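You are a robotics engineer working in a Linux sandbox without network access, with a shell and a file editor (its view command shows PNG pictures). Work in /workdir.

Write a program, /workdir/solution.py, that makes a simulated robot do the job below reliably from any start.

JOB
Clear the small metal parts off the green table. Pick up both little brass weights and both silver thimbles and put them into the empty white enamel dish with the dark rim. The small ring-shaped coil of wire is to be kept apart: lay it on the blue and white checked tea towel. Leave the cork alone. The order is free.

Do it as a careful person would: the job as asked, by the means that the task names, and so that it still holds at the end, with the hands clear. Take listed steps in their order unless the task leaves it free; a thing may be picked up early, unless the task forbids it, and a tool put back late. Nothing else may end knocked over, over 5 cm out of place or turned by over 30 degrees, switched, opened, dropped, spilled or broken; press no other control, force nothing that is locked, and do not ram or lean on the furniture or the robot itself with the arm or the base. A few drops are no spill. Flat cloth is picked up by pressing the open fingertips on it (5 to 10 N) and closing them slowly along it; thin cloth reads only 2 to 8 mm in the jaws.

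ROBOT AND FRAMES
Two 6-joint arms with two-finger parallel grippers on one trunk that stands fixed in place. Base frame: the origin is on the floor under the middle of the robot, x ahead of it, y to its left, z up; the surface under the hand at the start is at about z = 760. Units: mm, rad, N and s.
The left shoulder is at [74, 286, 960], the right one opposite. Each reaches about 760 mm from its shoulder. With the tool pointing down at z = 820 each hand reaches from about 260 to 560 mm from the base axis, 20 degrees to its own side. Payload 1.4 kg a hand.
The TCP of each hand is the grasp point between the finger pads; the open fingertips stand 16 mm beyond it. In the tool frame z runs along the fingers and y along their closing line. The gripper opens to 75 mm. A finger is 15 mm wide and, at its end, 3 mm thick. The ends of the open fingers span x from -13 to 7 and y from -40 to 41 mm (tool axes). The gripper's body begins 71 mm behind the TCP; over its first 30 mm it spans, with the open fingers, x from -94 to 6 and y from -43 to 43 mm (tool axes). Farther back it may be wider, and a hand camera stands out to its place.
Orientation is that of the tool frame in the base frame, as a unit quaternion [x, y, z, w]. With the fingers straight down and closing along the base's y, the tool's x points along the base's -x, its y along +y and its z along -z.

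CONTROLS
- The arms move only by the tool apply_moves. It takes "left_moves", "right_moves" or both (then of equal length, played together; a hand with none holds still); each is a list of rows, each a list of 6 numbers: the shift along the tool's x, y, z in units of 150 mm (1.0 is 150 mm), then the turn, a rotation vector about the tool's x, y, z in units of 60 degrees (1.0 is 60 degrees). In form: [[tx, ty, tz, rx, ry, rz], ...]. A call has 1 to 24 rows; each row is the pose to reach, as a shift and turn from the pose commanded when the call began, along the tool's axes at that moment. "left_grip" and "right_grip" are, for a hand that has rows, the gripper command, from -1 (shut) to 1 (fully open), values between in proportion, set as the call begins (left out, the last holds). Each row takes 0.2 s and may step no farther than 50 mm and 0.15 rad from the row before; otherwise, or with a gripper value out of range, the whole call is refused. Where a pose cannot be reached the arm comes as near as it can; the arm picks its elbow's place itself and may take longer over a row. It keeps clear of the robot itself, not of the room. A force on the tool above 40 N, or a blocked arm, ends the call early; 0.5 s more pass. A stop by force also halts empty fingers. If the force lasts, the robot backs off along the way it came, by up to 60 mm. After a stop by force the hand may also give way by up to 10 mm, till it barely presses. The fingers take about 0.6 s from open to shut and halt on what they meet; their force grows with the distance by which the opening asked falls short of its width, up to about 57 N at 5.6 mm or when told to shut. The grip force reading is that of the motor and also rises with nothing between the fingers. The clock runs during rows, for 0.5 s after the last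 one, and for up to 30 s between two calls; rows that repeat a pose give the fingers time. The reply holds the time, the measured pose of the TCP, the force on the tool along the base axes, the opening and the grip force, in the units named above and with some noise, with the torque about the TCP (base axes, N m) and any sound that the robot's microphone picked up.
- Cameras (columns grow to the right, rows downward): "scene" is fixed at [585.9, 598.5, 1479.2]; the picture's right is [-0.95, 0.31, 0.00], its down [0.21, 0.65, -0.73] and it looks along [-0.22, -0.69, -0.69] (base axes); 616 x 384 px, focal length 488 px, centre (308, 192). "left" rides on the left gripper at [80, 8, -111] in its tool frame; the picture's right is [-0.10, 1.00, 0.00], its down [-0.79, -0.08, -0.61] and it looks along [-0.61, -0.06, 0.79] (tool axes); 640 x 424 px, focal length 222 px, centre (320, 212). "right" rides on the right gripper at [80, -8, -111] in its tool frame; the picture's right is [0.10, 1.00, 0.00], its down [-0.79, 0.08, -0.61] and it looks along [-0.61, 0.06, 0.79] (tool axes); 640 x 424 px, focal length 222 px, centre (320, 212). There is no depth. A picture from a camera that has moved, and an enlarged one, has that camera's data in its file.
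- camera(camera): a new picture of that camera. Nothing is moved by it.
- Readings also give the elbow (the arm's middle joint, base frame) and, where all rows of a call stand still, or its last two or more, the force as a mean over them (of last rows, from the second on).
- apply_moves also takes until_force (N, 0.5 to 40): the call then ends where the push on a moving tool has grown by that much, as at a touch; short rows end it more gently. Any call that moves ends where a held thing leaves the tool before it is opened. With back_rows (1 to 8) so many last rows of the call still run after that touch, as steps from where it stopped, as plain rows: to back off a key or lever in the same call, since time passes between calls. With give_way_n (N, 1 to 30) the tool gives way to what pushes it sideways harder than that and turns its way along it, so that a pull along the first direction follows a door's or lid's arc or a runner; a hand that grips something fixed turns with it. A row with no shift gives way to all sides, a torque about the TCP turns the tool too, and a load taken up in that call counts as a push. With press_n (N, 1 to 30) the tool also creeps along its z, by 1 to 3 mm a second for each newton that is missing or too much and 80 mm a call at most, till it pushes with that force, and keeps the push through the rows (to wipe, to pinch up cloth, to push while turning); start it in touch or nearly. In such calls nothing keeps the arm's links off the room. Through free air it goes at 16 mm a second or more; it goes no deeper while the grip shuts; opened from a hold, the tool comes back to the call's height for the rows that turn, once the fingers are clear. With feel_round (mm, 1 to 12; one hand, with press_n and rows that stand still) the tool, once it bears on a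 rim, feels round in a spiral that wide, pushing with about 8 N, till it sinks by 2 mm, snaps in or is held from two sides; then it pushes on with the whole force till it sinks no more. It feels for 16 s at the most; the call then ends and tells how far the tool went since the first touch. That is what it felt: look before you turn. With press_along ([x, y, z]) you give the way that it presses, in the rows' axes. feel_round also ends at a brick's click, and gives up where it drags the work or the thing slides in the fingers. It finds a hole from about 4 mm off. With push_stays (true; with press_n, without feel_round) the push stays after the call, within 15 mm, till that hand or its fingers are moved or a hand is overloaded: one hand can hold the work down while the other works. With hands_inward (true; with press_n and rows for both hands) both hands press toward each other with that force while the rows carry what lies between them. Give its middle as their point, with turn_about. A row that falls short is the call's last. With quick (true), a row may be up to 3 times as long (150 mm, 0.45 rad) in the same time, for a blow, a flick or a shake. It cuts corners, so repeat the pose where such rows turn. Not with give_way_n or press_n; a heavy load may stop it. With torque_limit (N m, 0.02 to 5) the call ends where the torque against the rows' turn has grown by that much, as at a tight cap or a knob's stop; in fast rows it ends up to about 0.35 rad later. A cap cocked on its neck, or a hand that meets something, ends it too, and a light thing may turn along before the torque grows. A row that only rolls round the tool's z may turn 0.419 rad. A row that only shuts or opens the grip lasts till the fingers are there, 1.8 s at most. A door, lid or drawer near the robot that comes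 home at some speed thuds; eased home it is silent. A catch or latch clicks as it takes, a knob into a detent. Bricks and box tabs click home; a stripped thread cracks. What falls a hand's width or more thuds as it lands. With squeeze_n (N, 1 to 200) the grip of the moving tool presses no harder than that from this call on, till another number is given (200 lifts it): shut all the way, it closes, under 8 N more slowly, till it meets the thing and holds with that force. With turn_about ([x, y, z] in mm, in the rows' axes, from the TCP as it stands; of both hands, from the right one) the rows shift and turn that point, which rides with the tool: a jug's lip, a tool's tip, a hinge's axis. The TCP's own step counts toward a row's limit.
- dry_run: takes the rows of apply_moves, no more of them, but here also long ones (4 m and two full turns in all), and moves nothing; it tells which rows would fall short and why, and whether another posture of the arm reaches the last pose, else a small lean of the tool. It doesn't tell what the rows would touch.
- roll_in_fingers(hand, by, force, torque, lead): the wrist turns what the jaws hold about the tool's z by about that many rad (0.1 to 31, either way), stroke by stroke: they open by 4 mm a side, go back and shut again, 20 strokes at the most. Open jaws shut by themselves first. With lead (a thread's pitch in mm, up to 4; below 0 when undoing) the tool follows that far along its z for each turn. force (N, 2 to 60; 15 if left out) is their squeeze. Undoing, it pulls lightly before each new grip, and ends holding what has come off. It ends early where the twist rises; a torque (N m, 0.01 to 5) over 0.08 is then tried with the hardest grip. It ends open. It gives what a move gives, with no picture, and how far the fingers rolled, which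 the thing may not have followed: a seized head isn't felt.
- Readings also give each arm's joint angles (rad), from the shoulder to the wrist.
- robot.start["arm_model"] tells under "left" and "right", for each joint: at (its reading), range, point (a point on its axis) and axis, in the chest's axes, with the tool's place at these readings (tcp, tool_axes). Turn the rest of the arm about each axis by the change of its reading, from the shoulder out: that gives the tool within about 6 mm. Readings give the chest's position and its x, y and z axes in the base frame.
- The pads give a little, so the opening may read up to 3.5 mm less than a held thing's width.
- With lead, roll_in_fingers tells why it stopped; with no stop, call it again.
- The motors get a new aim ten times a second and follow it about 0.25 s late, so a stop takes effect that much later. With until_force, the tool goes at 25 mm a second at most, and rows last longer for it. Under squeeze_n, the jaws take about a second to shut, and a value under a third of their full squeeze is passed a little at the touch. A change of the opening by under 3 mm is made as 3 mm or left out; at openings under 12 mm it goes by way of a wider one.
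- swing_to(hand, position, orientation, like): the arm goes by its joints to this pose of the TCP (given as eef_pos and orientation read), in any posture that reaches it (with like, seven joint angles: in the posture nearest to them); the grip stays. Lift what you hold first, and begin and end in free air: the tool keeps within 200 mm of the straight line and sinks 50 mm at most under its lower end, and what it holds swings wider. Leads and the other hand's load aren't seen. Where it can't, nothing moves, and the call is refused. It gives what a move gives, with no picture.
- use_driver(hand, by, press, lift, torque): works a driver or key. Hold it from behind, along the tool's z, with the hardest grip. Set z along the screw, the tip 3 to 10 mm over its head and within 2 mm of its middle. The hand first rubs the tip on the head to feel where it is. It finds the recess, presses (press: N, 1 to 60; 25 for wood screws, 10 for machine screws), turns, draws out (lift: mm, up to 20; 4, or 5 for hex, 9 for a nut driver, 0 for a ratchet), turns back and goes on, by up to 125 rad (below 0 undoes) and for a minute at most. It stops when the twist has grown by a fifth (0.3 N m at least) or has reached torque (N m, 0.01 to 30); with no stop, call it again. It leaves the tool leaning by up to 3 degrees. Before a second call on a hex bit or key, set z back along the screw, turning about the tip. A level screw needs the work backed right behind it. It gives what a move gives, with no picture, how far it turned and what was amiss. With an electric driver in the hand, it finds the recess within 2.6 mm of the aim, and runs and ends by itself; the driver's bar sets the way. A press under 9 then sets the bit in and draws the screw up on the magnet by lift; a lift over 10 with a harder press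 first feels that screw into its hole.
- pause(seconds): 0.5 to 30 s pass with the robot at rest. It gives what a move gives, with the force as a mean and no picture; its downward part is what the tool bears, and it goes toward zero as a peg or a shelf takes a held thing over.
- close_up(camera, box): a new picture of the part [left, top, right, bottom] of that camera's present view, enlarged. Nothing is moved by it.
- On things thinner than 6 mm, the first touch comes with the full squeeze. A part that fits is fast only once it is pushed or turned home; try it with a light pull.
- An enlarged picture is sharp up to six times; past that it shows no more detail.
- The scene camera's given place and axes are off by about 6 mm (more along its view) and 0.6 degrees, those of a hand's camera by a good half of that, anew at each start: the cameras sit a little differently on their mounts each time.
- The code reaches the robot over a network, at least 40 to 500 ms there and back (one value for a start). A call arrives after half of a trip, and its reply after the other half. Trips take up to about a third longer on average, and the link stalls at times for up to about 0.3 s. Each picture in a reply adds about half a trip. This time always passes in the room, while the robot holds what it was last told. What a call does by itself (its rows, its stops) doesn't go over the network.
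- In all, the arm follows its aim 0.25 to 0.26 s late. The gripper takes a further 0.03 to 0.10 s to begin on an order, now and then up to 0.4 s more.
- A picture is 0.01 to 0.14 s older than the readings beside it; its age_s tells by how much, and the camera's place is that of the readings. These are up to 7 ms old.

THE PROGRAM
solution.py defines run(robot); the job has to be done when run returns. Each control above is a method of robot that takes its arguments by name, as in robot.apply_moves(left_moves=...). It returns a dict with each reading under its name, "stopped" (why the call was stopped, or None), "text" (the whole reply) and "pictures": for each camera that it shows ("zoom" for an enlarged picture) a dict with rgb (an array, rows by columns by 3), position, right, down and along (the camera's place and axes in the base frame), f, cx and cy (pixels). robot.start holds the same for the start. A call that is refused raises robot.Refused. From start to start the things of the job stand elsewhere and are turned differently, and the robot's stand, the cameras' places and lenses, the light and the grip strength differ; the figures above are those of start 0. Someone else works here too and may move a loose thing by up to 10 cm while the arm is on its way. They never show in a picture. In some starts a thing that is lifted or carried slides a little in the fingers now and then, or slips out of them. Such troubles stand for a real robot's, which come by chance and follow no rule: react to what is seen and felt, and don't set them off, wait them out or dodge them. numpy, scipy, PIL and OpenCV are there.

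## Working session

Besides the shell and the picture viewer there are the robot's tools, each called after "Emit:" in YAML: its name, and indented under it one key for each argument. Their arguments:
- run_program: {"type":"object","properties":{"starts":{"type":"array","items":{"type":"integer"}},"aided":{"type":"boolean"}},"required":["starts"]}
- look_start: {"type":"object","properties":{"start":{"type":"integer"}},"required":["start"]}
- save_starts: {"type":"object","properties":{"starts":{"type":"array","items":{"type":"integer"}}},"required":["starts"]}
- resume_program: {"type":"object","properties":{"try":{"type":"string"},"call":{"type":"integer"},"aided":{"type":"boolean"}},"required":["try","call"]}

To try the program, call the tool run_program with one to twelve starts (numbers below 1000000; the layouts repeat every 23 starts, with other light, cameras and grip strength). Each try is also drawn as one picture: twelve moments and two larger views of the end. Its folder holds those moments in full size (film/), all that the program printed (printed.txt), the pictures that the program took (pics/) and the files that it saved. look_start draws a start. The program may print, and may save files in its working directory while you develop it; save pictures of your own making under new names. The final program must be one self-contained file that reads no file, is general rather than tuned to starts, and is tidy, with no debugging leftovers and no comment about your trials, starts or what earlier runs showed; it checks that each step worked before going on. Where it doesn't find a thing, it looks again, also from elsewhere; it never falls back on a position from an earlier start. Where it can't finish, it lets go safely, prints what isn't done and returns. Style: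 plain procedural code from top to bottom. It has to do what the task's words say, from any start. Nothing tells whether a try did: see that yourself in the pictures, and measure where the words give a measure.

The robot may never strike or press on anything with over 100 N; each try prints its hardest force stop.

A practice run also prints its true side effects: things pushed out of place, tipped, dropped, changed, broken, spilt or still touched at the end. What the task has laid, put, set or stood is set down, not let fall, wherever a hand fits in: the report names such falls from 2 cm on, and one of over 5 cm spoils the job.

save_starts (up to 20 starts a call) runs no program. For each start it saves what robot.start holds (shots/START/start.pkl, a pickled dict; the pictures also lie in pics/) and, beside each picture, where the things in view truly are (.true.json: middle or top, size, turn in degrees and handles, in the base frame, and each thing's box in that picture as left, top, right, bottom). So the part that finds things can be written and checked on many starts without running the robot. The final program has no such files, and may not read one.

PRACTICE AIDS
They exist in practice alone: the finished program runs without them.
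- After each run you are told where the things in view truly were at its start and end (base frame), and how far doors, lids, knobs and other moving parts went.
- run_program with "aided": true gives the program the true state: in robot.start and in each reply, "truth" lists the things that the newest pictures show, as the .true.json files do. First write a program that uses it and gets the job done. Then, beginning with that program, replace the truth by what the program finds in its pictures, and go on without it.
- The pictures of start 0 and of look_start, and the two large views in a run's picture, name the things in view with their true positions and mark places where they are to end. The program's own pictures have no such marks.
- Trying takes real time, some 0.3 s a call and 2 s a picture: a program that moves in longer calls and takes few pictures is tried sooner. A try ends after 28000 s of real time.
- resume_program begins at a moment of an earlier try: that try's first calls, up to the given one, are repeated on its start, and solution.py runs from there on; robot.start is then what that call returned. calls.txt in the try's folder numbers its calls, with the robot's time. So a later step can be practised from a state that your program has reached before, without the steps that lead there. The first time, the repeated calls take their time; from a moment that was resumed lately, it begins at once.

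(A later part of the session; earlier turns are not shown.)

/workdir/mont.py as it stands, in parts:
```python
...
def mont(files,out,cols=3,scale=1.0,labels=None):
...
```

```bash
cd /workdir; grep -v touch\ runs/006_start0/notes.txt runs/006_start0/notes.txt 2>/dev/null | head -0; head -60 runs/006_start0/notes.txt | cut -c1-200; grep -E 'grip|place|STOP|SOUND|lift' runs/006_start9/notes.txt
cat > lg.py <<'E'
import pickle,cv2,numpy as np
def load(d):
    log=pickle.load(open(d+'/log.pkl','rb'));out=[]
    for tag,k,r,rd in log:
        for c,p in r.get('pictures',{}).items():
            p=dict(p)
            if p['rgb'].ndim<3: p['rgb']=cv2.imdecode(p['rgb'],1)
            p.update(tag=tag,cam=k.get('camera'),rd=rd,truth=r.get('truth'),name=c); out.append(p)
    return out
E
python3 - <<'E'
from lg import *; from mont import mont
P=load('runs/006_start0')
Q=[p for p in P if p['tag'] in('hover2_z','touch_z','held_z','before_z','released_z','side')]
mont([p['rgb'][...,::-1] for p in Q],'my/s1.png',6,0.5,[p['tag'] for p in Q])
E
```

```text
== thimble [ 588. -246.  770.]
  touch [-0.1 -0.1  7.2] 7.2 [-1.7, 0.8, 2.0]
  touch [-0.6 -0.5  3.4] 7.4 [-7.1, 1.1, 2.0]
  touch [-0.4 -0.3  0.3] 8.3 [-1.0, -0.2, 3.0]
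  touch [-0.5 -0.1  0. ] 12.0 [-1.0, 0.7, 3.3]
grip 16.4 16.7 ztouch 0.6 tilt 25.150836077724783
lift 16.4
  touch [-0.6  0.6  8.4] 8.4 [-3.5, -1.2, 1.0]
  touch [0.2 1.  4.8] 8.8 [0.0, 0.0, 1.5]
  touch [0.4 0.6 1.1] 9.1 [0.7, -0.3, 1.3]
  touch [ 1.3  1.1 -1. ] 11.0 [-0.2, -0.1, 1.4]
  touch [ 1.5  0.8 -1.4] 14.6 [0.6, -1.3, 2.9]
place z -0.7 tilt 29.319567928297833 16.2
end [('thimbl', [409.0, -267.0, 770.0], 0), ('nut di', [610.0, -140.0, 781.0], 0), ('thimbl', [628.0, -154.0, 774.0], 0)]
== thimble [ 409. -267.  770.]
  touch [ 0.1 -0.1  4.2] 4.2 [-0.7, 0.5, 1.8]
  touch [ 0.6 -0.4 -0.2] 3.8 [-0.7, 0.6, 1.9]
  touch [ 0.9 -0.2 -0.6] 7.4 [1.4, -0.3, 3.6]
grip 16.7 17.1 ztouch -0.4 tilt 12
lift 16.7
  touch [ 0.4  0.8 10.1] 10.1 [0.1, 0.1, 1.5]
  touch [-1.4  0.5  3.7] 7.7 [2.6, 1.0, 0.9]
  touch [-0.4  1.   0.6] 8.6 [-5.6, -1.9, 2.4]
  touch [ 0.7  0.7 -0.1] 11.9 [7.1, 2.0, 2.9]
place z 0.1 tilt 29.319567928297833 16.7
end [('thimbl', [618.0, -118.0, 774.0], 0), ('nut di', [610.0, -140.0, 781.0], 0), ('thimbl', [628.0, -154.0, 774.0], 0)]
== twenty gram weight [ 394. -214.  770.]
  touch [ 0.  -0.4  4. ] 4.0 [0.2, 1.5, 1.8]
  touch [-0.3 -0.4 -0.2] 3.8 [-0.8, 0.8, 2.1]
  touch [ 0.  -0.5 -0.7] 7.3 [0.3, 0.5, 3.6]
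grip 13.4 17.0 ztouch -0.5 tilt 12
lift 13.4
  touch [-0.9 -0.1  6.1] 6.1 [-2.8, -0.7, 0.8]
  touch [0.9 0.2 4. ] 8.0 [-1.0, -0.1, 1.5]
  touch [ 0.6  0.3 -0.8] 7.2 [0.6, -0.3, 2.0]
  touch [ 0.6  0.3 -1.7] 10.3 [-5.1, -0.8, 2.8]
place z -1.2 tilt 24.28235944170615 13.4
end [('nut di', [608.0, -139.0, 781.0], 0), ('twenty', [600.0, -163.0, 774.0], 0)]
== fifty gram weight [ 382. -162.  773.]
  touch [-0.5 -0.4  4.2] 4.2 [0.0, 0.3, 1.5]
  touch [-0.3 -0.4 -0. ] 4.0 [0.1, 0.5, 2.3]
  touch [-0.3 -0.4 -0.3] 7.7 [-3.0, -0.4, 5.1]
grip 18.8 16.4 ztouch 0.1 tilt 12
lift 18.8
  touch [-0.1 -0.3  6.8] 6.8 [0.1, 0.5, 1.5]
  touch [ 0.7 -0.2  2.3] 6.3 [-1.3, -0.9, 1.1]
  touch [ 1.2  0.2 -1.1] 6.9 [1.9, 1.0, 1.5]
  touch [ 2.4  0.4 -1. ] 11.0 [2.6, 0.2, 2.2]
place z -0.5 tilt 23.98750408663229 18.8
end [('nut di', [607.0, -139.0, 781.0], 0), ('fifty ', [588.0, -124.0, 777.0], 0)]
== coil of wire [429. -62. 765.]
  touch [-0.7 -0.8  6.1] 6.1 [-0.4, 0.1, 1.4]
  touch [-0.8 -0.6  1.6] 5.6 [-1.5, -1.0, 1.2]
  touch [-0.7 -0.5  1.2] 9.2 [0.5, 0.1, 4.3]
grip 52.8 16.5 ztouch 1.6 tilt 12
lift 52.8
  touch [-1.  -1.4  6.9] 6.9 [-0.9, -2.4, 1.3]
  touch [-0.4 -0.3  5.5] 9.5 [-0.9, -2.1, 2.1]
  touch [0.5 0.5 4.7] 12.7 [0.8, 2.1, 4.7]
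place z 5.2 tilt 21.841536189085467 52.8
grip 16.5 16.7 ztouch 1.8 tilt 30.500304477150713
lift 16.5
place z -1.9 tilt 29.759128630241197 16.2
grip 18.5 17.3 ztouch -1.0 tilt 12
lift 18.5
place z -0.2 tilt 29.759128630241197 18.5
grip 13.5 17.1 ztouch -1.0 tilt 12
lift 13.5
place z 0.6 tilt 24.721896403725417 13.5
grip 16.5 16.1 ztouch -0.8 tilt 12
lift 16.5
place z -2.3 tilt 24.721896403725417 16.5
grip 52.5 17.5 ztouch 0.6 tilt 12
lift 52.5
place z 6.5 tilt 21.841536189085467 52.5
```

View /workdir/my/s1.png

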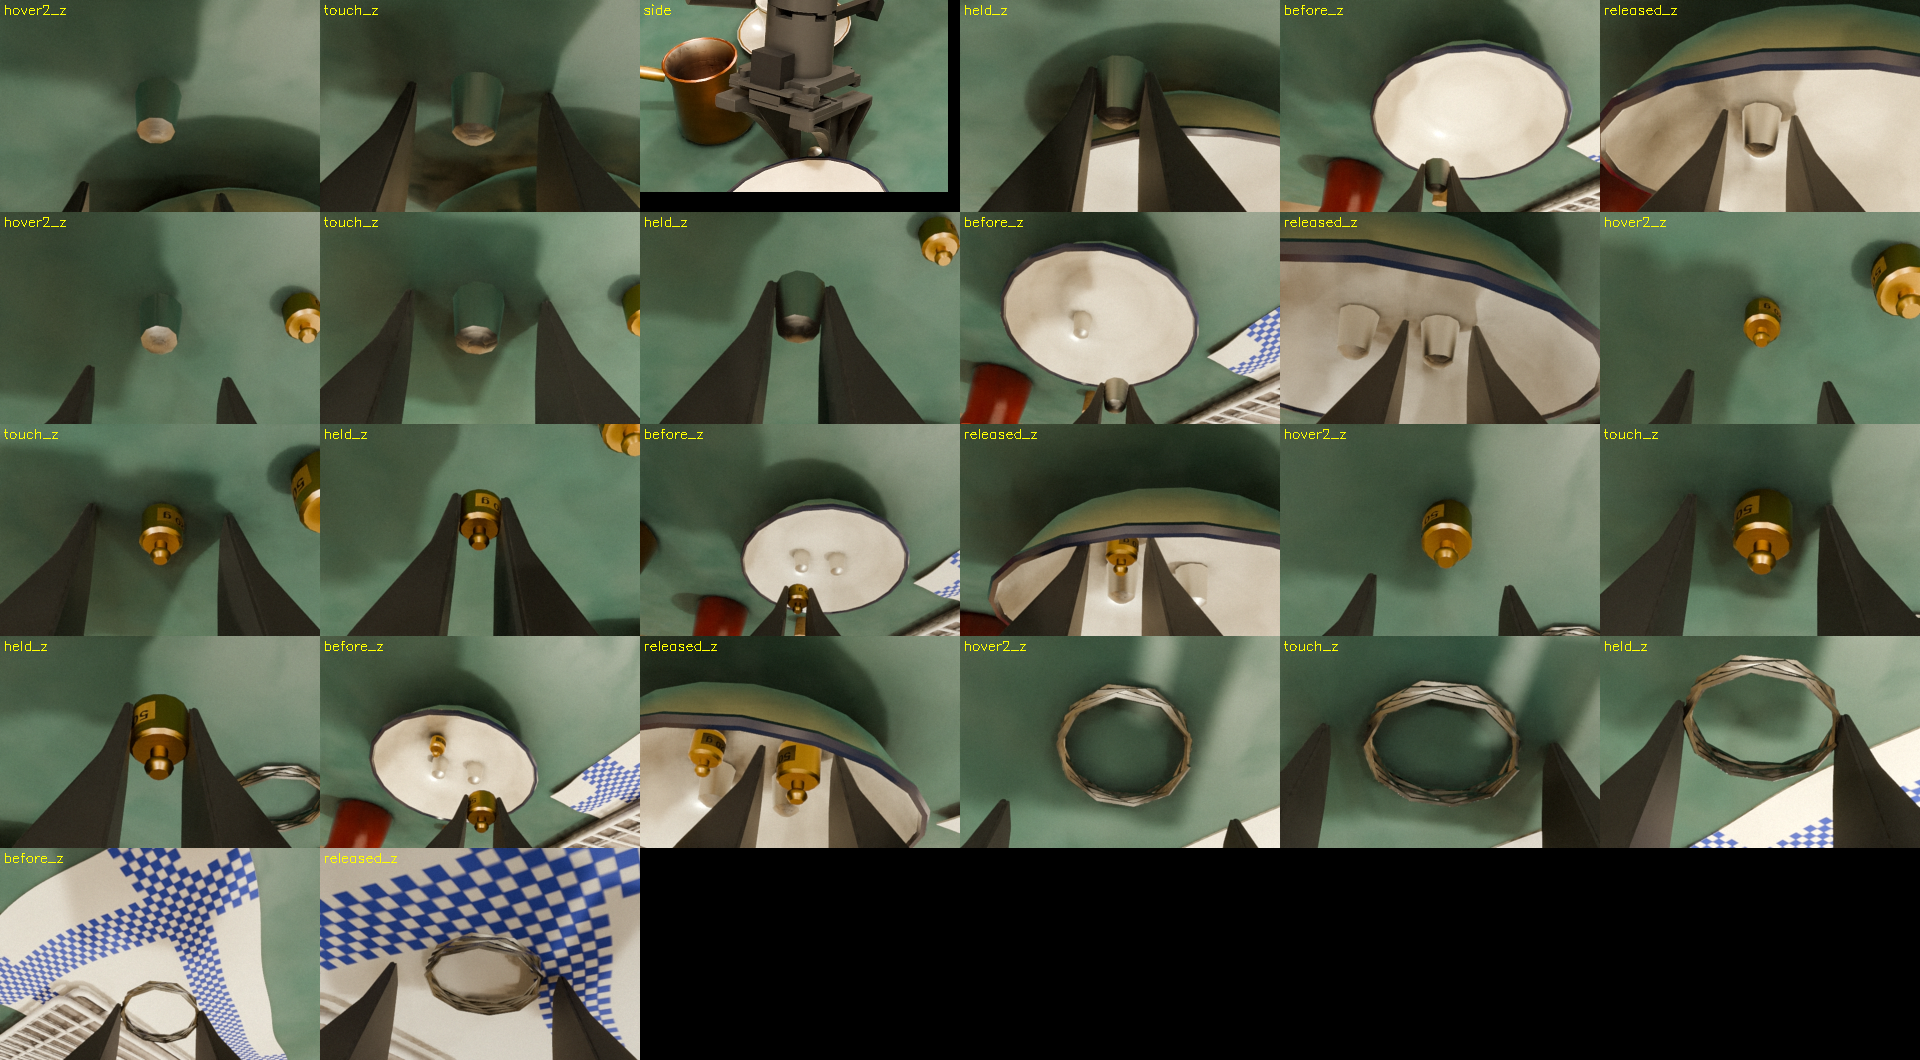

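Emit:
run_program:
  starts: [3,5,12,17,20,33,39,31]
  aided: true

```text
start 3: the program ran to its end; ended at 233 s after 242 calls; force stops 0; side effects: none; picture: runs/007_start3/film.png
truly, at the start (base frame, mm): coil of wire middle [369.0, -116.0, 765.0], turned -119.0 degrees; tea towel middle [499.0, 159.0, 761.0], its own corners [[375.0, 395.0, 761.0], [326.0, -25.0, 761.0], [617.0, -68.0, 767.0], [668.0, 349.0, 761.0]], 100% lying open; thimble middle [420.0, -268.0, 770.0], turned 156.0 degrees; nut dish middle [634.0, -194.0, 781.0], turned 67.0 degrees; thimble middle [494.0, -275.0, 770.0], turned 42.0 degrees; fifty gram weight middle [261.0, -217.0, 773.0], turned -102.0 degrees; twenty gram weight middle [391.0, -357.0, 770.0], turned 4.0 degrees; coffee cup middle [575.0, -508.0, 790.0], turned -120.0 degrees; saucer middle [580.0, -500.0, 769.0], turned -103.0 degrees
truly, at the end (base frame, mm): coil of wire middle [395.0, -139.0, 765.0], turned -100.0 degrees; tea towel middle [499.0, 159.0, 761.0], its own corners [[375.0, 395.0, 761.0], [326.0, -25.0, 761.0], [617.0, -68.0, 767.0], [668.0, 349.0, 761.0]], 100% lying open; thimble middle [560.0, -178.0, 774.0], turned 167.0 degrees; nut dish middle [555.0, -195.0, 781.0], turned 63.0 degrees; thimble middle [521.0, -202.0, 774.0], turned -40.0 degrees; fifty gram weight middle [531.0, -184.0, 777.0], turned -109.0 degrees; twenty gram weight middle [542.0, -220.0, 774.0], turned 25.0 degrees; coffee pot middle [728.0, -400.0, 810.0], turned -10.0 degrees; coffee cup middle [575.0, -508.0, 790.0], turned -120.0 degrees; saucer middle [580.0, -500.0, 769.0], turned -103.0 degrees; cork middle [780.0, -150.0, 777.0], turned -90.0 degrees

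start 5: the program ran to its end; ended at 209 s after 210 calls; force stops 0; side effects: none; picture: runs/007_start5/film.png
truly, at the start (base frame, mm): coil of wire middle [389.0, -136.0, 765.0], turned -115.0 degrees; tea towel middle [449.0, 159.0, 761.0], its own corners [[325.0, 395.0, 761.0], [276.0, -25.0, 761.0], [567.0, -68.0, 767.0], [618.0, 349.0, 761.0]], 100% lying open; thimble middle [290.0, -330.0, 770.0], turned 132.0 degrees; nut dish middle [581.0, -184.0, 781.0], turned 17.0 degrees; thimble middle [378.0, -251.0, 770.0], turned 153.0 degrees; fifty gram weight middle [229.0, -35.0, 773.0], turned -90.0 degrees; twenty gram weight middle [359.0, -311.0, 770.0], turned 65.0 degrees; coffee cup middle [525.0, -509.0, 790.0], turned -120.0 degrees; saucer middle [530.0, -500.0, 769.0], turned -103.0 degrees; coffee pot middle [678.0, -400.0, 810.0], turned -10.0 degrees; coffee cup middle [525.0, -649.0, 790.0], turned -120.0 degrees; saucer middle [530.0, -640.0, 769.0], turned -98.0 degrees
truly, at the end (base frame, mm): coil of wire middle [369.0, 57.0, 765.0], turned -93.0 degrees; tea towel middle [448.0, 161.0, 761.0], its own corners [[325.0, 395.0, 761.0], [270.0, -18.0, 761.0], [560.0, -67.0, 761.0], [618.0, 349.0, 761.0]], 100% lying open; thimble middle [568.0, -205.0, 774.0], turned 150.0 degrees; nut dish middle [581.0, -182.0, 781.0], turned 16.0 degrees; thimble middle [597.0, -200.0, 774.0], turned 150.0 degrees; fifty gram weight middle [563.0, -168.0, 777.0], turned -136.0 degrees; twenty gram weight middle [592.0, -161.0, 774.0], turned 76.0 degrees; coffee pot middle [678.0, -400.0, 810.0], turned -10.0 degrees; cork middle [730.0, -150.0, 777.0], turned -90.0 degrees; coffee cup middle [525.0, -509.0, 790.0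], turned -120.0 degrees; saucer middle [530.0, -500.0, 769.0], turned -103.0 degrees; coffee pot middle [808.0, -270.0, 816.0], turned 10.0 degrees

start 12: the program ran to its end; ended at 187 s after 234 calls; force stops 0; side effects: none; picture: runs/007_start12/film.png
truly, at the start (base frame, mm): coil of wire middle [376.0, -52.0, 765.0], turned 68.0 degrees; tea towel middle [449.0, 259.0, 761.0], its own corners [[325.0, 495.0, 761.0], [276.0, 75.0, 761.0], [567.0, 32.0, 767.0], [618.0, 449.0, 761.0]], 100% lying open; thimble middle [277.0, -38.0, 770.0], turned 83.0 degrees; nut dish middle [570.0, -50.0, 781.0], turned -90.0 degrees; thimble middle [385.0, -249.0, 770.0], turned 112.0 degrees; fifty gram weight middle [235.0, -137.0, 773.0], turned -7.0 degrees; twenty gram weight middle [307.0, -142.0, 770.0], turned 169.0 degrees; coffee cup middle [525.0, -409.0, 790.0], turned -120.0 degrees; saucer middle [530.0, -400.0, 769.0], turned -103.0 degrees; coffee pot middle [678.0, -300.0, 810.0], turned -10.0 degrees
truly, at the end (base frame, mm): coil of wire middle [357.0, 152.0, 765.0], turned 115.0 degrees; tea towel middle [449.0, 259.0, 761.0], its own corners [[325.0, 495.0, 761.0], [275.0, 75.0, 761.0], [567.0, 30.0, 761.0], [618.0, 449.0, 761.0]], 100% lying open; thimble middle [575.0, -68.0, 772.0], turned 57.0 degrees; nut dish middle [571.0, -54.0, 781.0], turned -89.0 degrees; thimble middle [602.0, -65.0, 774.0], turned 120.0 degrees; fifty gram weight middle [260.0, -149.0, 773.0], turned -8.0 degrees; twenty gram weight middle [581.0, -35.0, 774.0], turned 157.0 degrees; coffee pot middle [678.0, -300.0, 810.0], turned -10.0 degrees; coffee cup middle [525.0, -409.0, 790.0], turned -120.0 degrees; saucer middle [530.0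, -400.0, 769.0], turned -103.0 degrees; coffee pot middle [808.0, -170.0, 816.0], turned 10.0 degrees; cork middle [730.0, -50.0, 777.0], turned -90.0 degrees; coffee cup middle [525.0, -549.0, 790.0], turned -120.0 degrees; saucer middle [530.0, -540.0, 769.0], turned -98.0 degrees

start 17: the program ran to its end; ended at 236 s after 223 calls; force stops 0; side effects: none; picture: runs/007_start17/film.png
truly, at the start (base frame, mm): coil of wire middle [486.0, -149.0, 765.0], turned 89.0 degrees; tea towel middle [499.0, 209.0, 761.0], its own corners [[375.0, 445.0, 761.0], [326.0, 25.0, 761.0], [617.0, -18.0, 767.0], [668.0, 399.0, 761.0]], 100% lying open; thimble middle [325.0, -229.0, 770.0], turned 167.0 degrees; nut dish middle [602.0, -203.0, 781.0], turned 179.0 degrees; thimble middle [593.0, -88.0, 770.0], turned 143.0 degrees; fifty gram weight middle [323.0, -149.0, 773.0], turned 90.0 degrees; twenty gram weight middle [389.0, -182.0, 770.0], turned -146.0 degrees; coffee cup middle [575.0, -459.0, 790.0], turned -120.0 degrees; saucer middle [580.0, -450.0, 769.0], turned -103.0 degrees; coffee pot middle [728.0, -350.0, 810.0], turned -10.0 degrees
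truly, at the end (base frame, mm): coil of wire middle [422.0, 111.0, 765.0], turned 120.0 degrees; tea towel middle [502.0, 206.0, 761.0], its own corners [[374.0, 439.0, 761.0], [335.0, 19.0, 761.0], [620.0, -19.0, 761.0], [668.0, 399.0, 761.0]], 100% lying open; thimble middle [589.0, -226.0, 774.0], turned 161.0 degrees; nut dish middle [602.0, -205.0, 781.0], turned -179.0 degrees; thimble middle [618.0, -221.0, 774.0], turned 100.0 degrees; fifty gram weight middle [584.0, -189.0, 777.0], turned 70.0 degrees; twenty gram weight middle [610.0, -184.0, 774.0], turned -152.0 degrees; coffee pot middle [728.0, -350.0, 810.0], turned -10.0 degrees; coffee cup middle [575.0, -459.0, 790.0], turned -120.0 degrees; saucer middle [580.0, -450.0, 769.0], turned -103.0 degrees; cork middle [780.0, -100.0, 777.0], turned -90.0 degrees; coffee pot middle [858.0, -220.0, 816.0], turned 10.0 degrees

start 20: the program ran to its end; ended at 191 s after 210 calls; force stops 0; side effects: none; picture: runs/007_start20/film.png
truly, at the start (base frame, mm): coil of wire middle [419.0, -59.0, 765.0], turned -180.0 degrees; tea towel middle [549.0, 209.0, 761.0], its own corners [[425.0, 445.0, 761.0], [376.0, 25.0, 761.0], [667.0, -18.0, 767.0], [718.0, 399.0, 761.0]], 100% lying open; thimble middle [350.0, -155.0, 770.0], turned 63.0 degrees; nut dish middle [690.0, -127.0, 781.0], turned 3.0 degrees; thimble middle [546.0, -192.0, 770.0], turned 114.0 degrees; fifty gram weight middle [433.0, -112.0, 773.0], turned 13.0 degrees; twenty gram weight middle [370.0, -56.0, 770.0], turned -21.0 degrees
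truly, at the end (base frame, mm): coil of wire middle [469.0, 113.0, 765.0], turned -170.0 degrees; tea towel middle [549.0, 209.0, 761.0], its own corners [[425.0, 445.0, 761.0], [375.0, 25.0, 761.0], [667.0, -20.0, 761.0], [718.0, 399.0, 761.0]], 100% lying open; thimble middle [672.0, -113.0, 774.0], turned 52.0 degrees; nut dish middle [690.0, -127.0, 781.0], turned 3.0 degrees; thimble middle [713.0, -140.0, 774.0], turned 112.0 degrees; fifty gram weight middle [703.0, -107.0, 777.0], turned 3.0 degrees; twenty gram weight middle [682.0, -147.0, 774.0], turned -49.0 degrees; coffee cup middle [625.0, -459.0, 790.0], turned -120.0 degrees; saucer middle [630.0, -450.0, 769.0], turned -103.0 degrees; coffee pot middle [778.0, -350.0, 810.0], turned -10.0 degrees

start 33: the program ran to its end; ended at 170 s after 211 calls; force stops 0; side effects: none; picture: runs/007_start33/film.png
truly, at the start (base frame, mm): coil of wire middle [418.0, -124.0, 765.0], turned 33.0 degrees; tea towel middle [499.0, 159.0, 761.0], its own corners [[375.0, 395.0, 761.0], [326.0, -25.0, 761.0], [617.0, -68.0, 767.0], [668.0, 349.0, 761.0]], 100% lying open; thimble middle [344.0, -310.0, 770.0], turned 14.0 degrees; nut dish middle [603.0, -202.0, 781.0], turned -101.0 degrees; thimble middle [366.0, -226.0, 770.0], turned -115.0 degrees; fifty gram weight middle [439.0, -198.0, 773.0], turned 174.0 degrees; twenty gram weight middle [354.0, -270.0, 770.0], turned 59.0 degrees; coffee cup middle [575.0, -509.0, 790.0], turned -120.0 degrees; saucer middle [580.0, -500.0, 769.0], turned -103.0 degrees
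truly, at the end (base frame, mm): coil of wire middle [419.0, 57.0, 765.0], turned 52.0 degrees; tea towel middle [500.0, 158.0, 761.0], its own corners [[374.0, 393.0, 761.0], [327.0, -26.0, 761.0], [618.0, -70.0, 761.0], [668.0, 349.0, 761.0]], 100% lying open; thimble middle [582.0, -189.0, 774.0], turned 27.0 degrees; nut dish middle [602.0, -203.0, 781.0], turned -101.0 degrees; thimble middle [611.0, -185.0, 774.0], turned -133.0 degrees; fifty gram weight middle [619.0, -220.0, 777.0], turned 168.0 degrees; twenty gram weight middle [590.0, -225.0, 774.0], turned 33.0 degrees; coffee pot middle [728.0, -400.0, 810.0], turned -10.0 degrees; coffee cup middle [575.0, -509.0, 790.0], turned -120.0 degrees; saucer middle [580.0, -500.0, 769.0], turned -103.0 degrees; cork middle [780.0, -150.0, 777.0], turned -90.0 degrees; coffee pot middle [858.0, -270.0, 816.0], turned 10.0 degrees

start 39: the program ran to its end; ended at 223 s after 243 calls; force stops 0; side effects: none; picture: runs/007_start39/film.png
truly, at the start (base frame, mm): coil of wire middle [373.0, -83.0, 765.0], turned -129.0 degrees; tea towel middle [449.0, 209.0, 761.0], its own corners [[325.0, 445.0, 761.0], [276.0, 25.0, 761.0], [567.0, -18.0, 767.0], [618.0, 399.0, 761.0]], 100% lying open; thimble middle [262.0, -139.0, 770.0], turned 176.0 degrees; nut dish middle [580.0, -163.0, 781.0], turned 54.0 degrees; thimble middle [447.0, -138.0, 770.0], turned -42.0 degrees; fifty gram weight middle [252.0, -193.0, 773.0], turned -27.0 degrees; twenty gram weight middle [248.0, -99.0, 770.0], turned 168.0 degrees; coffee cup middle [525.0, -459.0, 790.0], turned -120.0 degrees; saucer middle [530.0, -450.0, 769.0], turned -103.0 degrees; coffee pot middle [678.0, -350.0, 810.0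], turned -10.0 degrees; coffee cup middle [525.0, -599.0, 790.0], turned -120.0 degrees
truly, at the end (base frame, mm): coil of wire middle [402.0, -108.0, 765.0], turned -114.0 degrees; tea towel middle [449.0, 209.0, 761.0], its own corners [[325.0, 445.0, 761.0], [276.0, 25.0, 761.0], [567.0, -18.0, 767.0], [618.0, 399.0, 761.0]], 100% lying open; thimble middle [600.0, -142.0, 774.0], turned 131.0 degrees; nut dish middle [579.0, -165.0, 781.0], turned 57.0 degrees; thimble middle [599.0, -182.0, 774.0], turned -46.0 degrees; fifty gram weight middle [568.0, -190.0, 777.0], turned -45.0 degrees; twenty gram weight middle [270.0, -113.0, 770.0], turned 154.0 degrees; coffee pot middle [678.0, -350.0, 810.0], turned -10.0 degrees; coffee cup middle [525.0, -459.0, 790.0], turned -120.0 degrees; saucer middle [530.0, -450.0, 769.0], turned -103.0 degrees; cork middle [730.0, -100.0, 777.0], turned -90.0 degrees; coffee pot middle [808.0, -220.0, 816.0], turned 10.0 degrees; coffee cup middle [525.0, -599.0, 790.0], turned -120.0 degrees

start 31: the program ran to its end; ended at 172 s after 206 calls; force stops 0; side effects: none; picture: runs/007_start31/film.png
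truly, at the start (base frame, mm): coil of wire middle [454.0, -140.0, 765.0], turned 17.0 degrees; tea towel middle [499.0, 159.0, 761.0], its own corners [[375.0, 395.0, 761.0], [326.0, -25.0, 761.0], [617.0, -68.0, 767.0], [668.0, 349.0, 761.0]], 100% lying open; thimble middle [400.0, -199.0, 770.0], turned -96.0 degrees; nut dish middle [609.0, -235.0, 781.0], turned 167.0 degrees; thimble middle [420.0, -316.0, 770.0], turned 134.0 degrees; fifty gram weight middle [294.0, -214.0, 773.0], turned -146.0 degrees; twenty gram weight middle [313.0, -147.0, 770.0], turned 159.0 degrees; coffee cup middle [575.0, -509.0, 790.0], turned -120.0 degrees; saucer middle [580.0, -500.0, 769.0], turned -103.0 degrees
truly, at the end (base frame, mm): coil of wire middle [426.0, 46.0, 765.0], turned 39.0 degrees; tea towel middle [500.0, 158.0, 761.0], its own corners [[374.0, 393.0, 761.0], [328.0, -27.0, 761.0], [618.0, -70.0, 761.0], [668.0, 349.0, 761.0]], 100% lying open; thimble middle [620.0, -223.0, 774.0], turned -104.0 degrees; nut dish middle [608.0, -239.0, 781.0], turned 168.0 degrees; thimble middle [622.0, -259.0, 774.0], turned 142.0 degrees; fifty gram weight middle [592.0, -223.0, 777.0], turned -170.0 degrees; twenty gram weight middle [596.0, -261.0, 774.0], turned 139.0 degrees; coffee pot middle [728.0, -400.0, 810.0], turned -10.0 degrees; coffee cup middle [575.0, -509.0, 790.0], turned -120.0 degrees; saucer middle [580.0, -500.0, 769.0], turned -103.0 degrees; cork middle [780.0, -150.0, 777.0], turned -90.0 degrees; coffee pot middle [858.0, -270.0, 816.0], turned 10.0 degrees
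```

```bash
cd /workdir; for s in 3 12 39 31 20; do echo "--- $s"; grep -v '  touch' runs/007_start$s/notes.txt | grep -v -E '^(left|right|chest)' | cut -c1-170 | sed 's/\(tilt [0-9]*\)\.[0-9]*/\1/' | grep -v -E '^(end|lift)' | tr '\n' ';'; echo; done; grep -h -A1 -E 'SOUND' runs/007*/notes.txt | head -3; grep -h -i -E 'sound|heard' runs/007*/notes.txt | sort | uniq -c | head
```

```text
--- 3
== thimble [ 494. -275.  770.];grip 16.0 16.3 ztouch 5.2 tilt 12;place z 10.5 tilt 19 16.0;== thimble [ 420. -268.  770.];grip 16.4 16.5 ztouch 1.9 tilt 12;place z 3.1 tilt 17 16.4;== twenty gram weight [ 391. -357.  770.];grip 13.3 16.9 ztouch 1.5 tilt 12;place z 1.1 tilt 12 13.3;== fifty gram weight [ 261. -217.  773.];grip 18.7 17.0 ztouch 8.4 tilt 12;place z 8.4 tilt 12 18.7;== coil of wire [ 369. -116.  765.];grip 0.4 0.0 ztouch 9.5 tilt 12;== coil of wire [ 379. -124.  765.];grip 0.4 0.0 ztouch 8.3 tilt 12;== coil of wire [ 390. -135.  765.];grip 0.0 0.1 ztouch 10.7 tilt 12;
--- 12
== thimble [ 385. -249.  770.];grip 16.4 16.0 ztouch 2.8 tilt 12;place z 9.6 tilt 28 16.4;== twenty gram weight [ 307. -142.  770.];grip 13.6 16.1 ztouch 2.1 tilt 12;place z 10.0 tilt 28 13.6;== thimble [277. -38. 770.];grip 0.0 40.8 ztouch 2.2 tilt 12;== thimble [309. -30. 770.];grip 12.4 18.4 ztouch 2.4 tilt 12;STOP mv stopped in row 2 (right hand): the held thing left the tool; the commanded pose is now the measured one clock: 105.1;place z 7.1 tilt 23 0.4;== fifty gram weight [ 235. -137.  773.];grip 0.0 8.0 ztouch 16.1 tilt 12;== fifty gram weight [ 241. -139.  773.];grip 0.0 0.1 ztouch 16.6 tilt 12;== fifty gram weight [ 249. -144.  773.];grip 7.2 24.5 ztouch 16.6 tilt 12;STOP mv stopped in row 3 (right hand): the held thing left the tool; the commanded pose is now the measured one clock: 153.6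;== coil of wire [376. -52. 765.];grip 3.6 22.6 ztouch 8.4 tilt 12;place z 12.5 tilt 23 3.6;
--- 39
== thimble [ 447. -138.  770.];grip 16.3 17.0 ztouch 4.1 tilt 12;place z 6.1 tilt 23 15.9;== thimble [ 262. -139.  770.];grip 14.0 18.0 ztouch 3.3 tilt 12;place z 6.0 tilt 23 14.0;== fifty gram weight [ 252. -193.  773.];grip 18.8 16.9 ztouch 3.9 tilt 12;place z 4.6 tilt 17 18.8;== twenty gram weight [248. -99. 770.];grip 0.0 43.9 ztouch 17.5 tilt 12;== twenty gram weight [ 253. -102.  770.];grip 0.0 0.0 ztouch 17.6 tilt 12;== twenty gram weight [ 261. -107.  770.];grip 0.0 33.7 ztouch 17.0 tilt 12;== coil of wire [373. -83. 765.];grip 0.7 0.1 ztouch 13.2 tilt 12;== coil of wire [386. -93. 765.];grip 0.0 0.1 ztouch 13.4 tilt 12;== coil of wire [389. -95. 765.];grip 0.7 0.1 ztouch 12.8 tilt 12;
--- 31
== thimble [ 420. -316.  770.];grip 16.5 16.1 ztouch 2.2 tilt 12;place z 3.2 tilt 25 16.5;== thimble [ 400. -199.  770.];grip 16.3 16.1 ztouch 2.2 tilt 12;place z 5.9 tilt 25 16.3;== twenty gram weight [ 313. -147.  770.];grip 13.8 15.7 ztouch 2.6 tilt 12;place z 1.6 tilt 20 13.8;== fifty gram weight [ 294. -214.  773.];MOVED [ 294. -214.  773.] [ 277. -160.  773.];== fifty gram weight [ 277. -160.  773.];grip 18.7 16.0 ztouch 2.4 tilt 12;place z 1.8 tilt 20 18.7;== coil of wire [ 454. -140.  765.];grip 52.7 16.6 ztouch 2.9 tilt 12;place z 7.8 tilt 14 52.7;
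--- 20
== thimble [ 546. -192.  770.];grip 16.4 15.6 ztouch -1.8 tilt 12;place z -2.9 tilt 46 16.4;== fifty gram weight [ 433. -112.  773.];grip 18.8 15.5 ztouch -2.2 tilt 12;place z -5.3 tilt 46 18.8;== twenty gram weight [370. -56. 770.];grip 13.6 15.3 ztouch -1.6 tilt 12;place z 1.9 tilt 39 13.6;== thimble [ 350. -155.  770.];grip 16.4 16.2 ztouch -2.4 tilt 12;place z 4.6 tilt 39 16.4;== coil of wire [419. -59. 765.];grip 52.8 15.9 ztouch -1.6 tilt 12;place z 2.9 tilt 28 52.8;
```

```bash
cd /workdir; python3 - <<'E'
from lg import *; from mont import mont
Q=[]
for s in (39,12,3):
    P=load(f'runs/007_start{s}')
    Q+=[p for p in P if p['tag'] in('touch_z',)][:6]
mont([p['rgb'][...,::-1] for p in Q],'my/s1.png',6,0.5,[str(np.round(p['rd']['right_eef_pos'])) for p in Q])
E
```

```text
(no output)
```

View /workdir/my/s1.png

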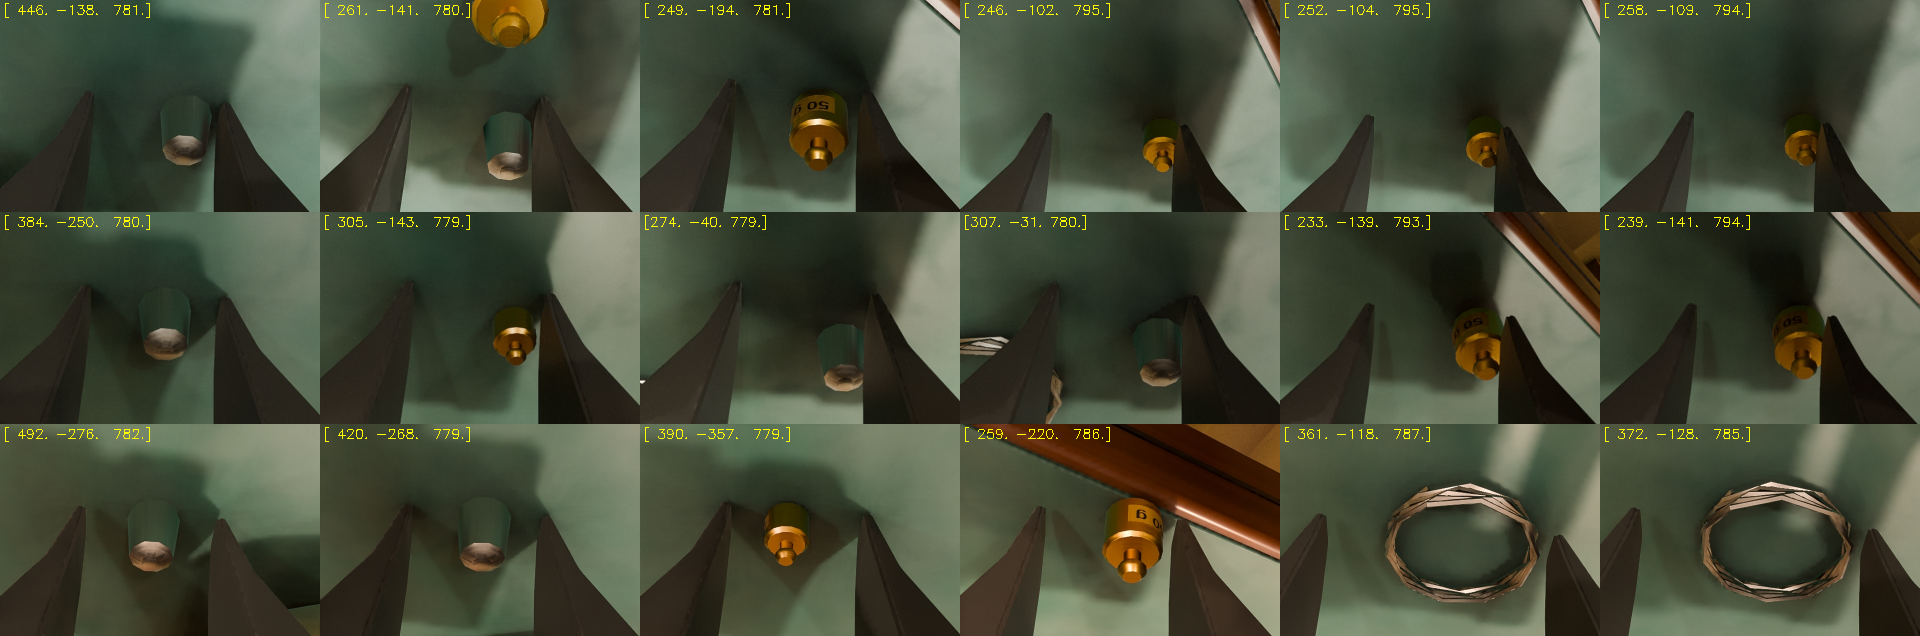

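```bash
cd /workdir; grep -A7 -E '== (coil|fifty)' runs/007_start3/notes.txt | head -34; python3 - <<'E'
from lg import *; from mont import mont
P=load('runs/007_start3')
Q=[p for p in P if p['tag'] in('touch','held')][8:10]+[p for p in P if p['tag'] in('side',)]
print([ (p['rd']['right_orientation'],p['rd']['right_joint angles']) for p in Q])
mont([p['rgb'][...,::-1] for p in Q],'my/s1.png',3,1,[str(np.round(p['rd']['right_eef_pos'])) for p in Q])
E
```

```text
== fifty gram weight [ 261. -217.  773.]
  touch [ 2.5 -0.4  5.6] 5.6 [0.0, 0.2, 2.3]
  touch [ 2.5 -0.4  5.6] 9.6 [-1.1, 0.6, 1.6]
grip 18.7 17.0 ztouch 8.4 tilt 12
lift 18.7
  touch [ 0.8 -0.7 26.9] 26.9 [-1.6, 0.5, 1.4]
  touch [ 0.2 -0.9 22.5] 26.5 [-5.5, -1.4, 1.4]
  touch [ 0.9 -0.5 20.9] 28.9 [0.5, 0.8, 0.9]
--
== coil of wire [ 369. -116.  765.]
  touch [-1.6  0.9 18.6] 18.6 [0.8, 0.6, 0.4]
  touch [-2.7  0.2 14.2] 18.2 [-3.8, -2.7, 2.5]
  touch [-1.3  1.1  9.9] 17.9 [0.0, -1.2, 2.0]
  touch [-1.4  1.2  6.8] 18.8 [0.5, -0.3, 1.9]
  touch [0.  1.1 4.1] 20.1 [-3.7, -1.7, 4.4]
  touch [-0.6  1.9  4. ] 24.0 [0.1, -1.4, 4.4]
grip 0.4 0.0 ztouch 9.5 tilt 12
--
== coil of wire [ 379. -124.  765.]
  touch [ 0.5  0.2 20.5] 20.5 [-0.8, -0.4, 1.9]
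  touch [ 0.8  0.  15.5] 19.5 [0.9, 0.1, 2.3]
  touch [ 0.5  0.1 11.3] 19.3 [-0.8, 0.2, 2.2]
  touch [1.6 0.5 6.7] 18.7 [-0.9, -0.4, 2.4]
  touch [1.6 0.6 4.3] 20.3 [0.4, -0.2, 4.2]
  touch [1.5 0.7 4. ] 24.0 [-0.9, -0.1, 6.3]
grip 0.4 0.0 ztouch 8.3 tilt 12
--
== coil of wire [ 390. -135.  765.]
  touch [ 0.6 -0.1 21.2] 21.2 [0.8, 0.7, 1.7]
  touch [ 0.6 -0.2 16.1] 20.1 [0.5, -0.8, 2.0]
  touch [ 1.1  0.1 12.9] 20.9 [-0.3, -0.8, 1.0]
  touch [ 1.2 -0.8  8.2] 20.2 [0.3, 0.2, 1.6]
  touch [ 1.5 -0.1  5.7] 21.7 [-0.6, 0.2, 1.6]
  touch [ 1.5 -0.6  3.7] 23.7 [0.2, -1.2, 4.3]
[([-0.268, 0.955, 0.031, 0.12], [0.546, 0.487, 0.0, 2.026, 0.38, 1.576, -0.002]), ([-0.264, 0.957, 0.03, 0.12], [0.541, 0.374, 0.0, 1.963, 0.559, 1.578, 0.002]), ([-0.028, 0.993, 0.001, 0.111], [0.056, 0.764, 0.0, 1.56, 0.595, 1.576, 0.0])]
```

View /workdir/my/s1.png

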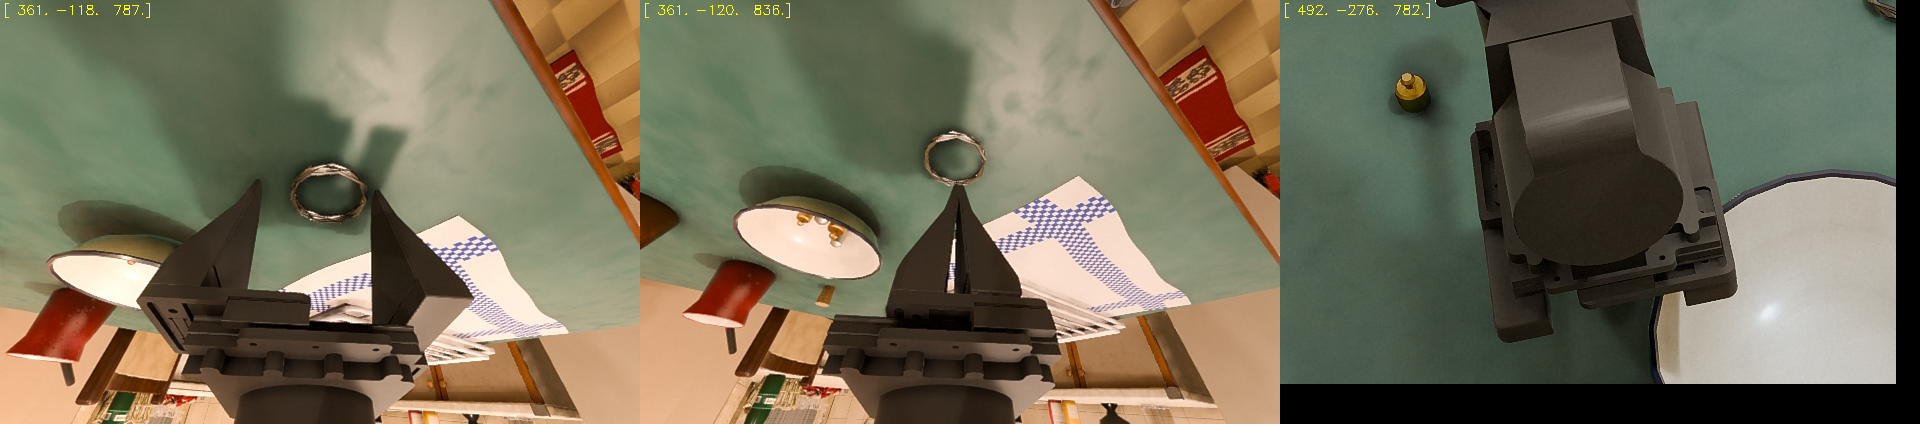

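```bash
cd /workdir; python3 - <<'E'
import pickle,glob,collections,re
C=collections.Counter()
for d in glob.glob('runs/007*')+glob.glob('runs/006*'):
    log=pickle.load(open(d+'/log.pkl','rb'))
    for tag,k,r,rd in log:
        for l in r['text'].split('\n'):
            if not re.match(r'(left_|right_|clock|chest|right joints|taken|[0-9.]+ times)',l): C[(d[-7:],l[:260])]+=1
for k,v in C.items(): print(v,k)
log=pickle.load(open('runs/007_start3/log.pkl','rb'))
for tag,k,r,rd in log:
    if tag=='mv' and rd['right_eef_pos'][0]<300 and rd['right_eef_pos'][2]<900: print(rd['right_eef_pos'],rd['right_orientation'],[round(x*150,1) for x in k['right_moves'][-1][:3]],rd['right_ft_force'])
E
```

```text
1 ('_start3', "right hand out of reach, approached as far as the arm can: row 1 (row 1: the arm can't take that pose from this posture; short by 0.0 mm and 0.052 rad)")
1 ('_start3', "right hand out of reach, approached as far as the arm can: row 1 (row 1: the arm would meet the robot's body; short by 6.0 mm and 0.0 rad)")
1 ('_start3', "right hand out of reach, approached as far as the arm can: row 2 (row 2: the arm would meet the robot's body; short by 4.0 mm and 0.0 rad)")
1 ('_start3', "right hand out of reach, approached as far as the arm can: row 1 (row 1: the arm would meet the robot's body; short by 4.0 mm and 0.0 rad)")
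1 ('start39', "right hand out of reach, approached as far as the arm can: row 1 (row 1: the arm would meet the robot's body; short by 4.0 mm and 0.0 rad)")
1 ('start12', 'stopped in row 2 (right hand): the held thing left the tool; the commanded pose is now the measured one')
1 ('start12', 'stopped in row 3 (right hand): the held thing left the tool; the commanded pose is now the measured one')
[254.4, -217.4, 857.9] [-0.194, 0.973, 0.027, 0.125] [np.float64(260.0), np.float64(47.3), np.float64(-68.8)] [4.5, 0.2, 0.4]
[256.6, -215.8, 828.4] [-0.194, 0.972, 0.028, 0.13] [np.float64(6.2), np.float64(0.0), np.float64(29.3)] [-0.7, -2.4, 3.2]
[262.6, -217.7, 803.6] [-0.194, 0.972, 0.026, 0.13] [np.float64(3.1), np.float64(-2.8), np.float64(23.9)] [-0.2, 1.2, 1.3]
[262.1, -217.9, 782.7] [-0.195, 0.972, 0.026, 0.13] [np.float64(7.4), np.float64(1.3), np.float64(20.9)] [-1.2, 0.6, 2.7]
[262.1, -217.9, 782.7] [-0.195, 0.972, 0.026, 0.13] [np.float64(4.4), np.float64(1.3), np.float64(9.3)] [-0.1, -0.1, 1.5]
[262.0, -218.0, 782.7] [-0.195, 0.972, 0.026, 0.13] [np.float64(3.1), np.float64(1.3), np.float64(3.4)] [0.0, 0.2, 2.3]
[262.0, -218.0, 782.7] [-0.195, 0.972, 0.026, 0.13] [np.float64(0.8), np.float64(0.0), np.float64(3.9)] [-1.1, 0.6, 1.6]
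[258.8, -219.7, 785.5] [-0.195, 0.973, 0.025, 0.124] [np.float64(-1.2), np.float64(-0.0), np.float64(-5.5)] [1.4, 1.3, -2.5]
[259.0, -219.3, 786.0] [-0.195, 0.972, 0.025, 0.125] [np.float64(0.0), np.float64(0.0), np.float64(0.0)] [2.1, 2.1, -0.4]
[253.9, -221.3, 832.1] [-0.196, 0.973, 0.025, 0.123] [np.float64(-10.4), np.float64(-0.0), np.float64(-48.9)] [-1.2, -0.8, -2.1]
```

```bash
cd /workdir; python3 - <<'E'
from lg import *; from mont import mont; from rect import *
import glob
ims=[];lab=[]
for d in sorted(glob.glob('runs/007*')+glob.glob('runs/006*')):
    P=load(d)
    p=[p for p in P if p['tag']=='survey_z'][1]
    q=[p for p in P if p['tag']=='survey_z'][2]
    t=top(p,200,500,-380,20,775,1); t2=top(q,200,500,-380,20,775,1); t=np.where(t.any(2,keepdims=True),t,t2)
    f=cv2.GaussianBlur(t.astype(np.float32),(0,0),0.8)+8
    w=np.log(f[...,0]/f[...,1]); w8=np.clip(w*200+128,0,255).astype(np.uint8)
    r=w8.astype(int)-cv2.medianBlur(w8,41)
    ims+=[t[...,::-1],cv2.cvtColor(np.clip(r*5+60,0,255).astype(np.uint8),cv2.COLOR_GRAY2BGR)];lab+=[d[-7:],'']
mont(ims,'my/s1.png',4,1,lab)
E
```

```text
(no output)
```

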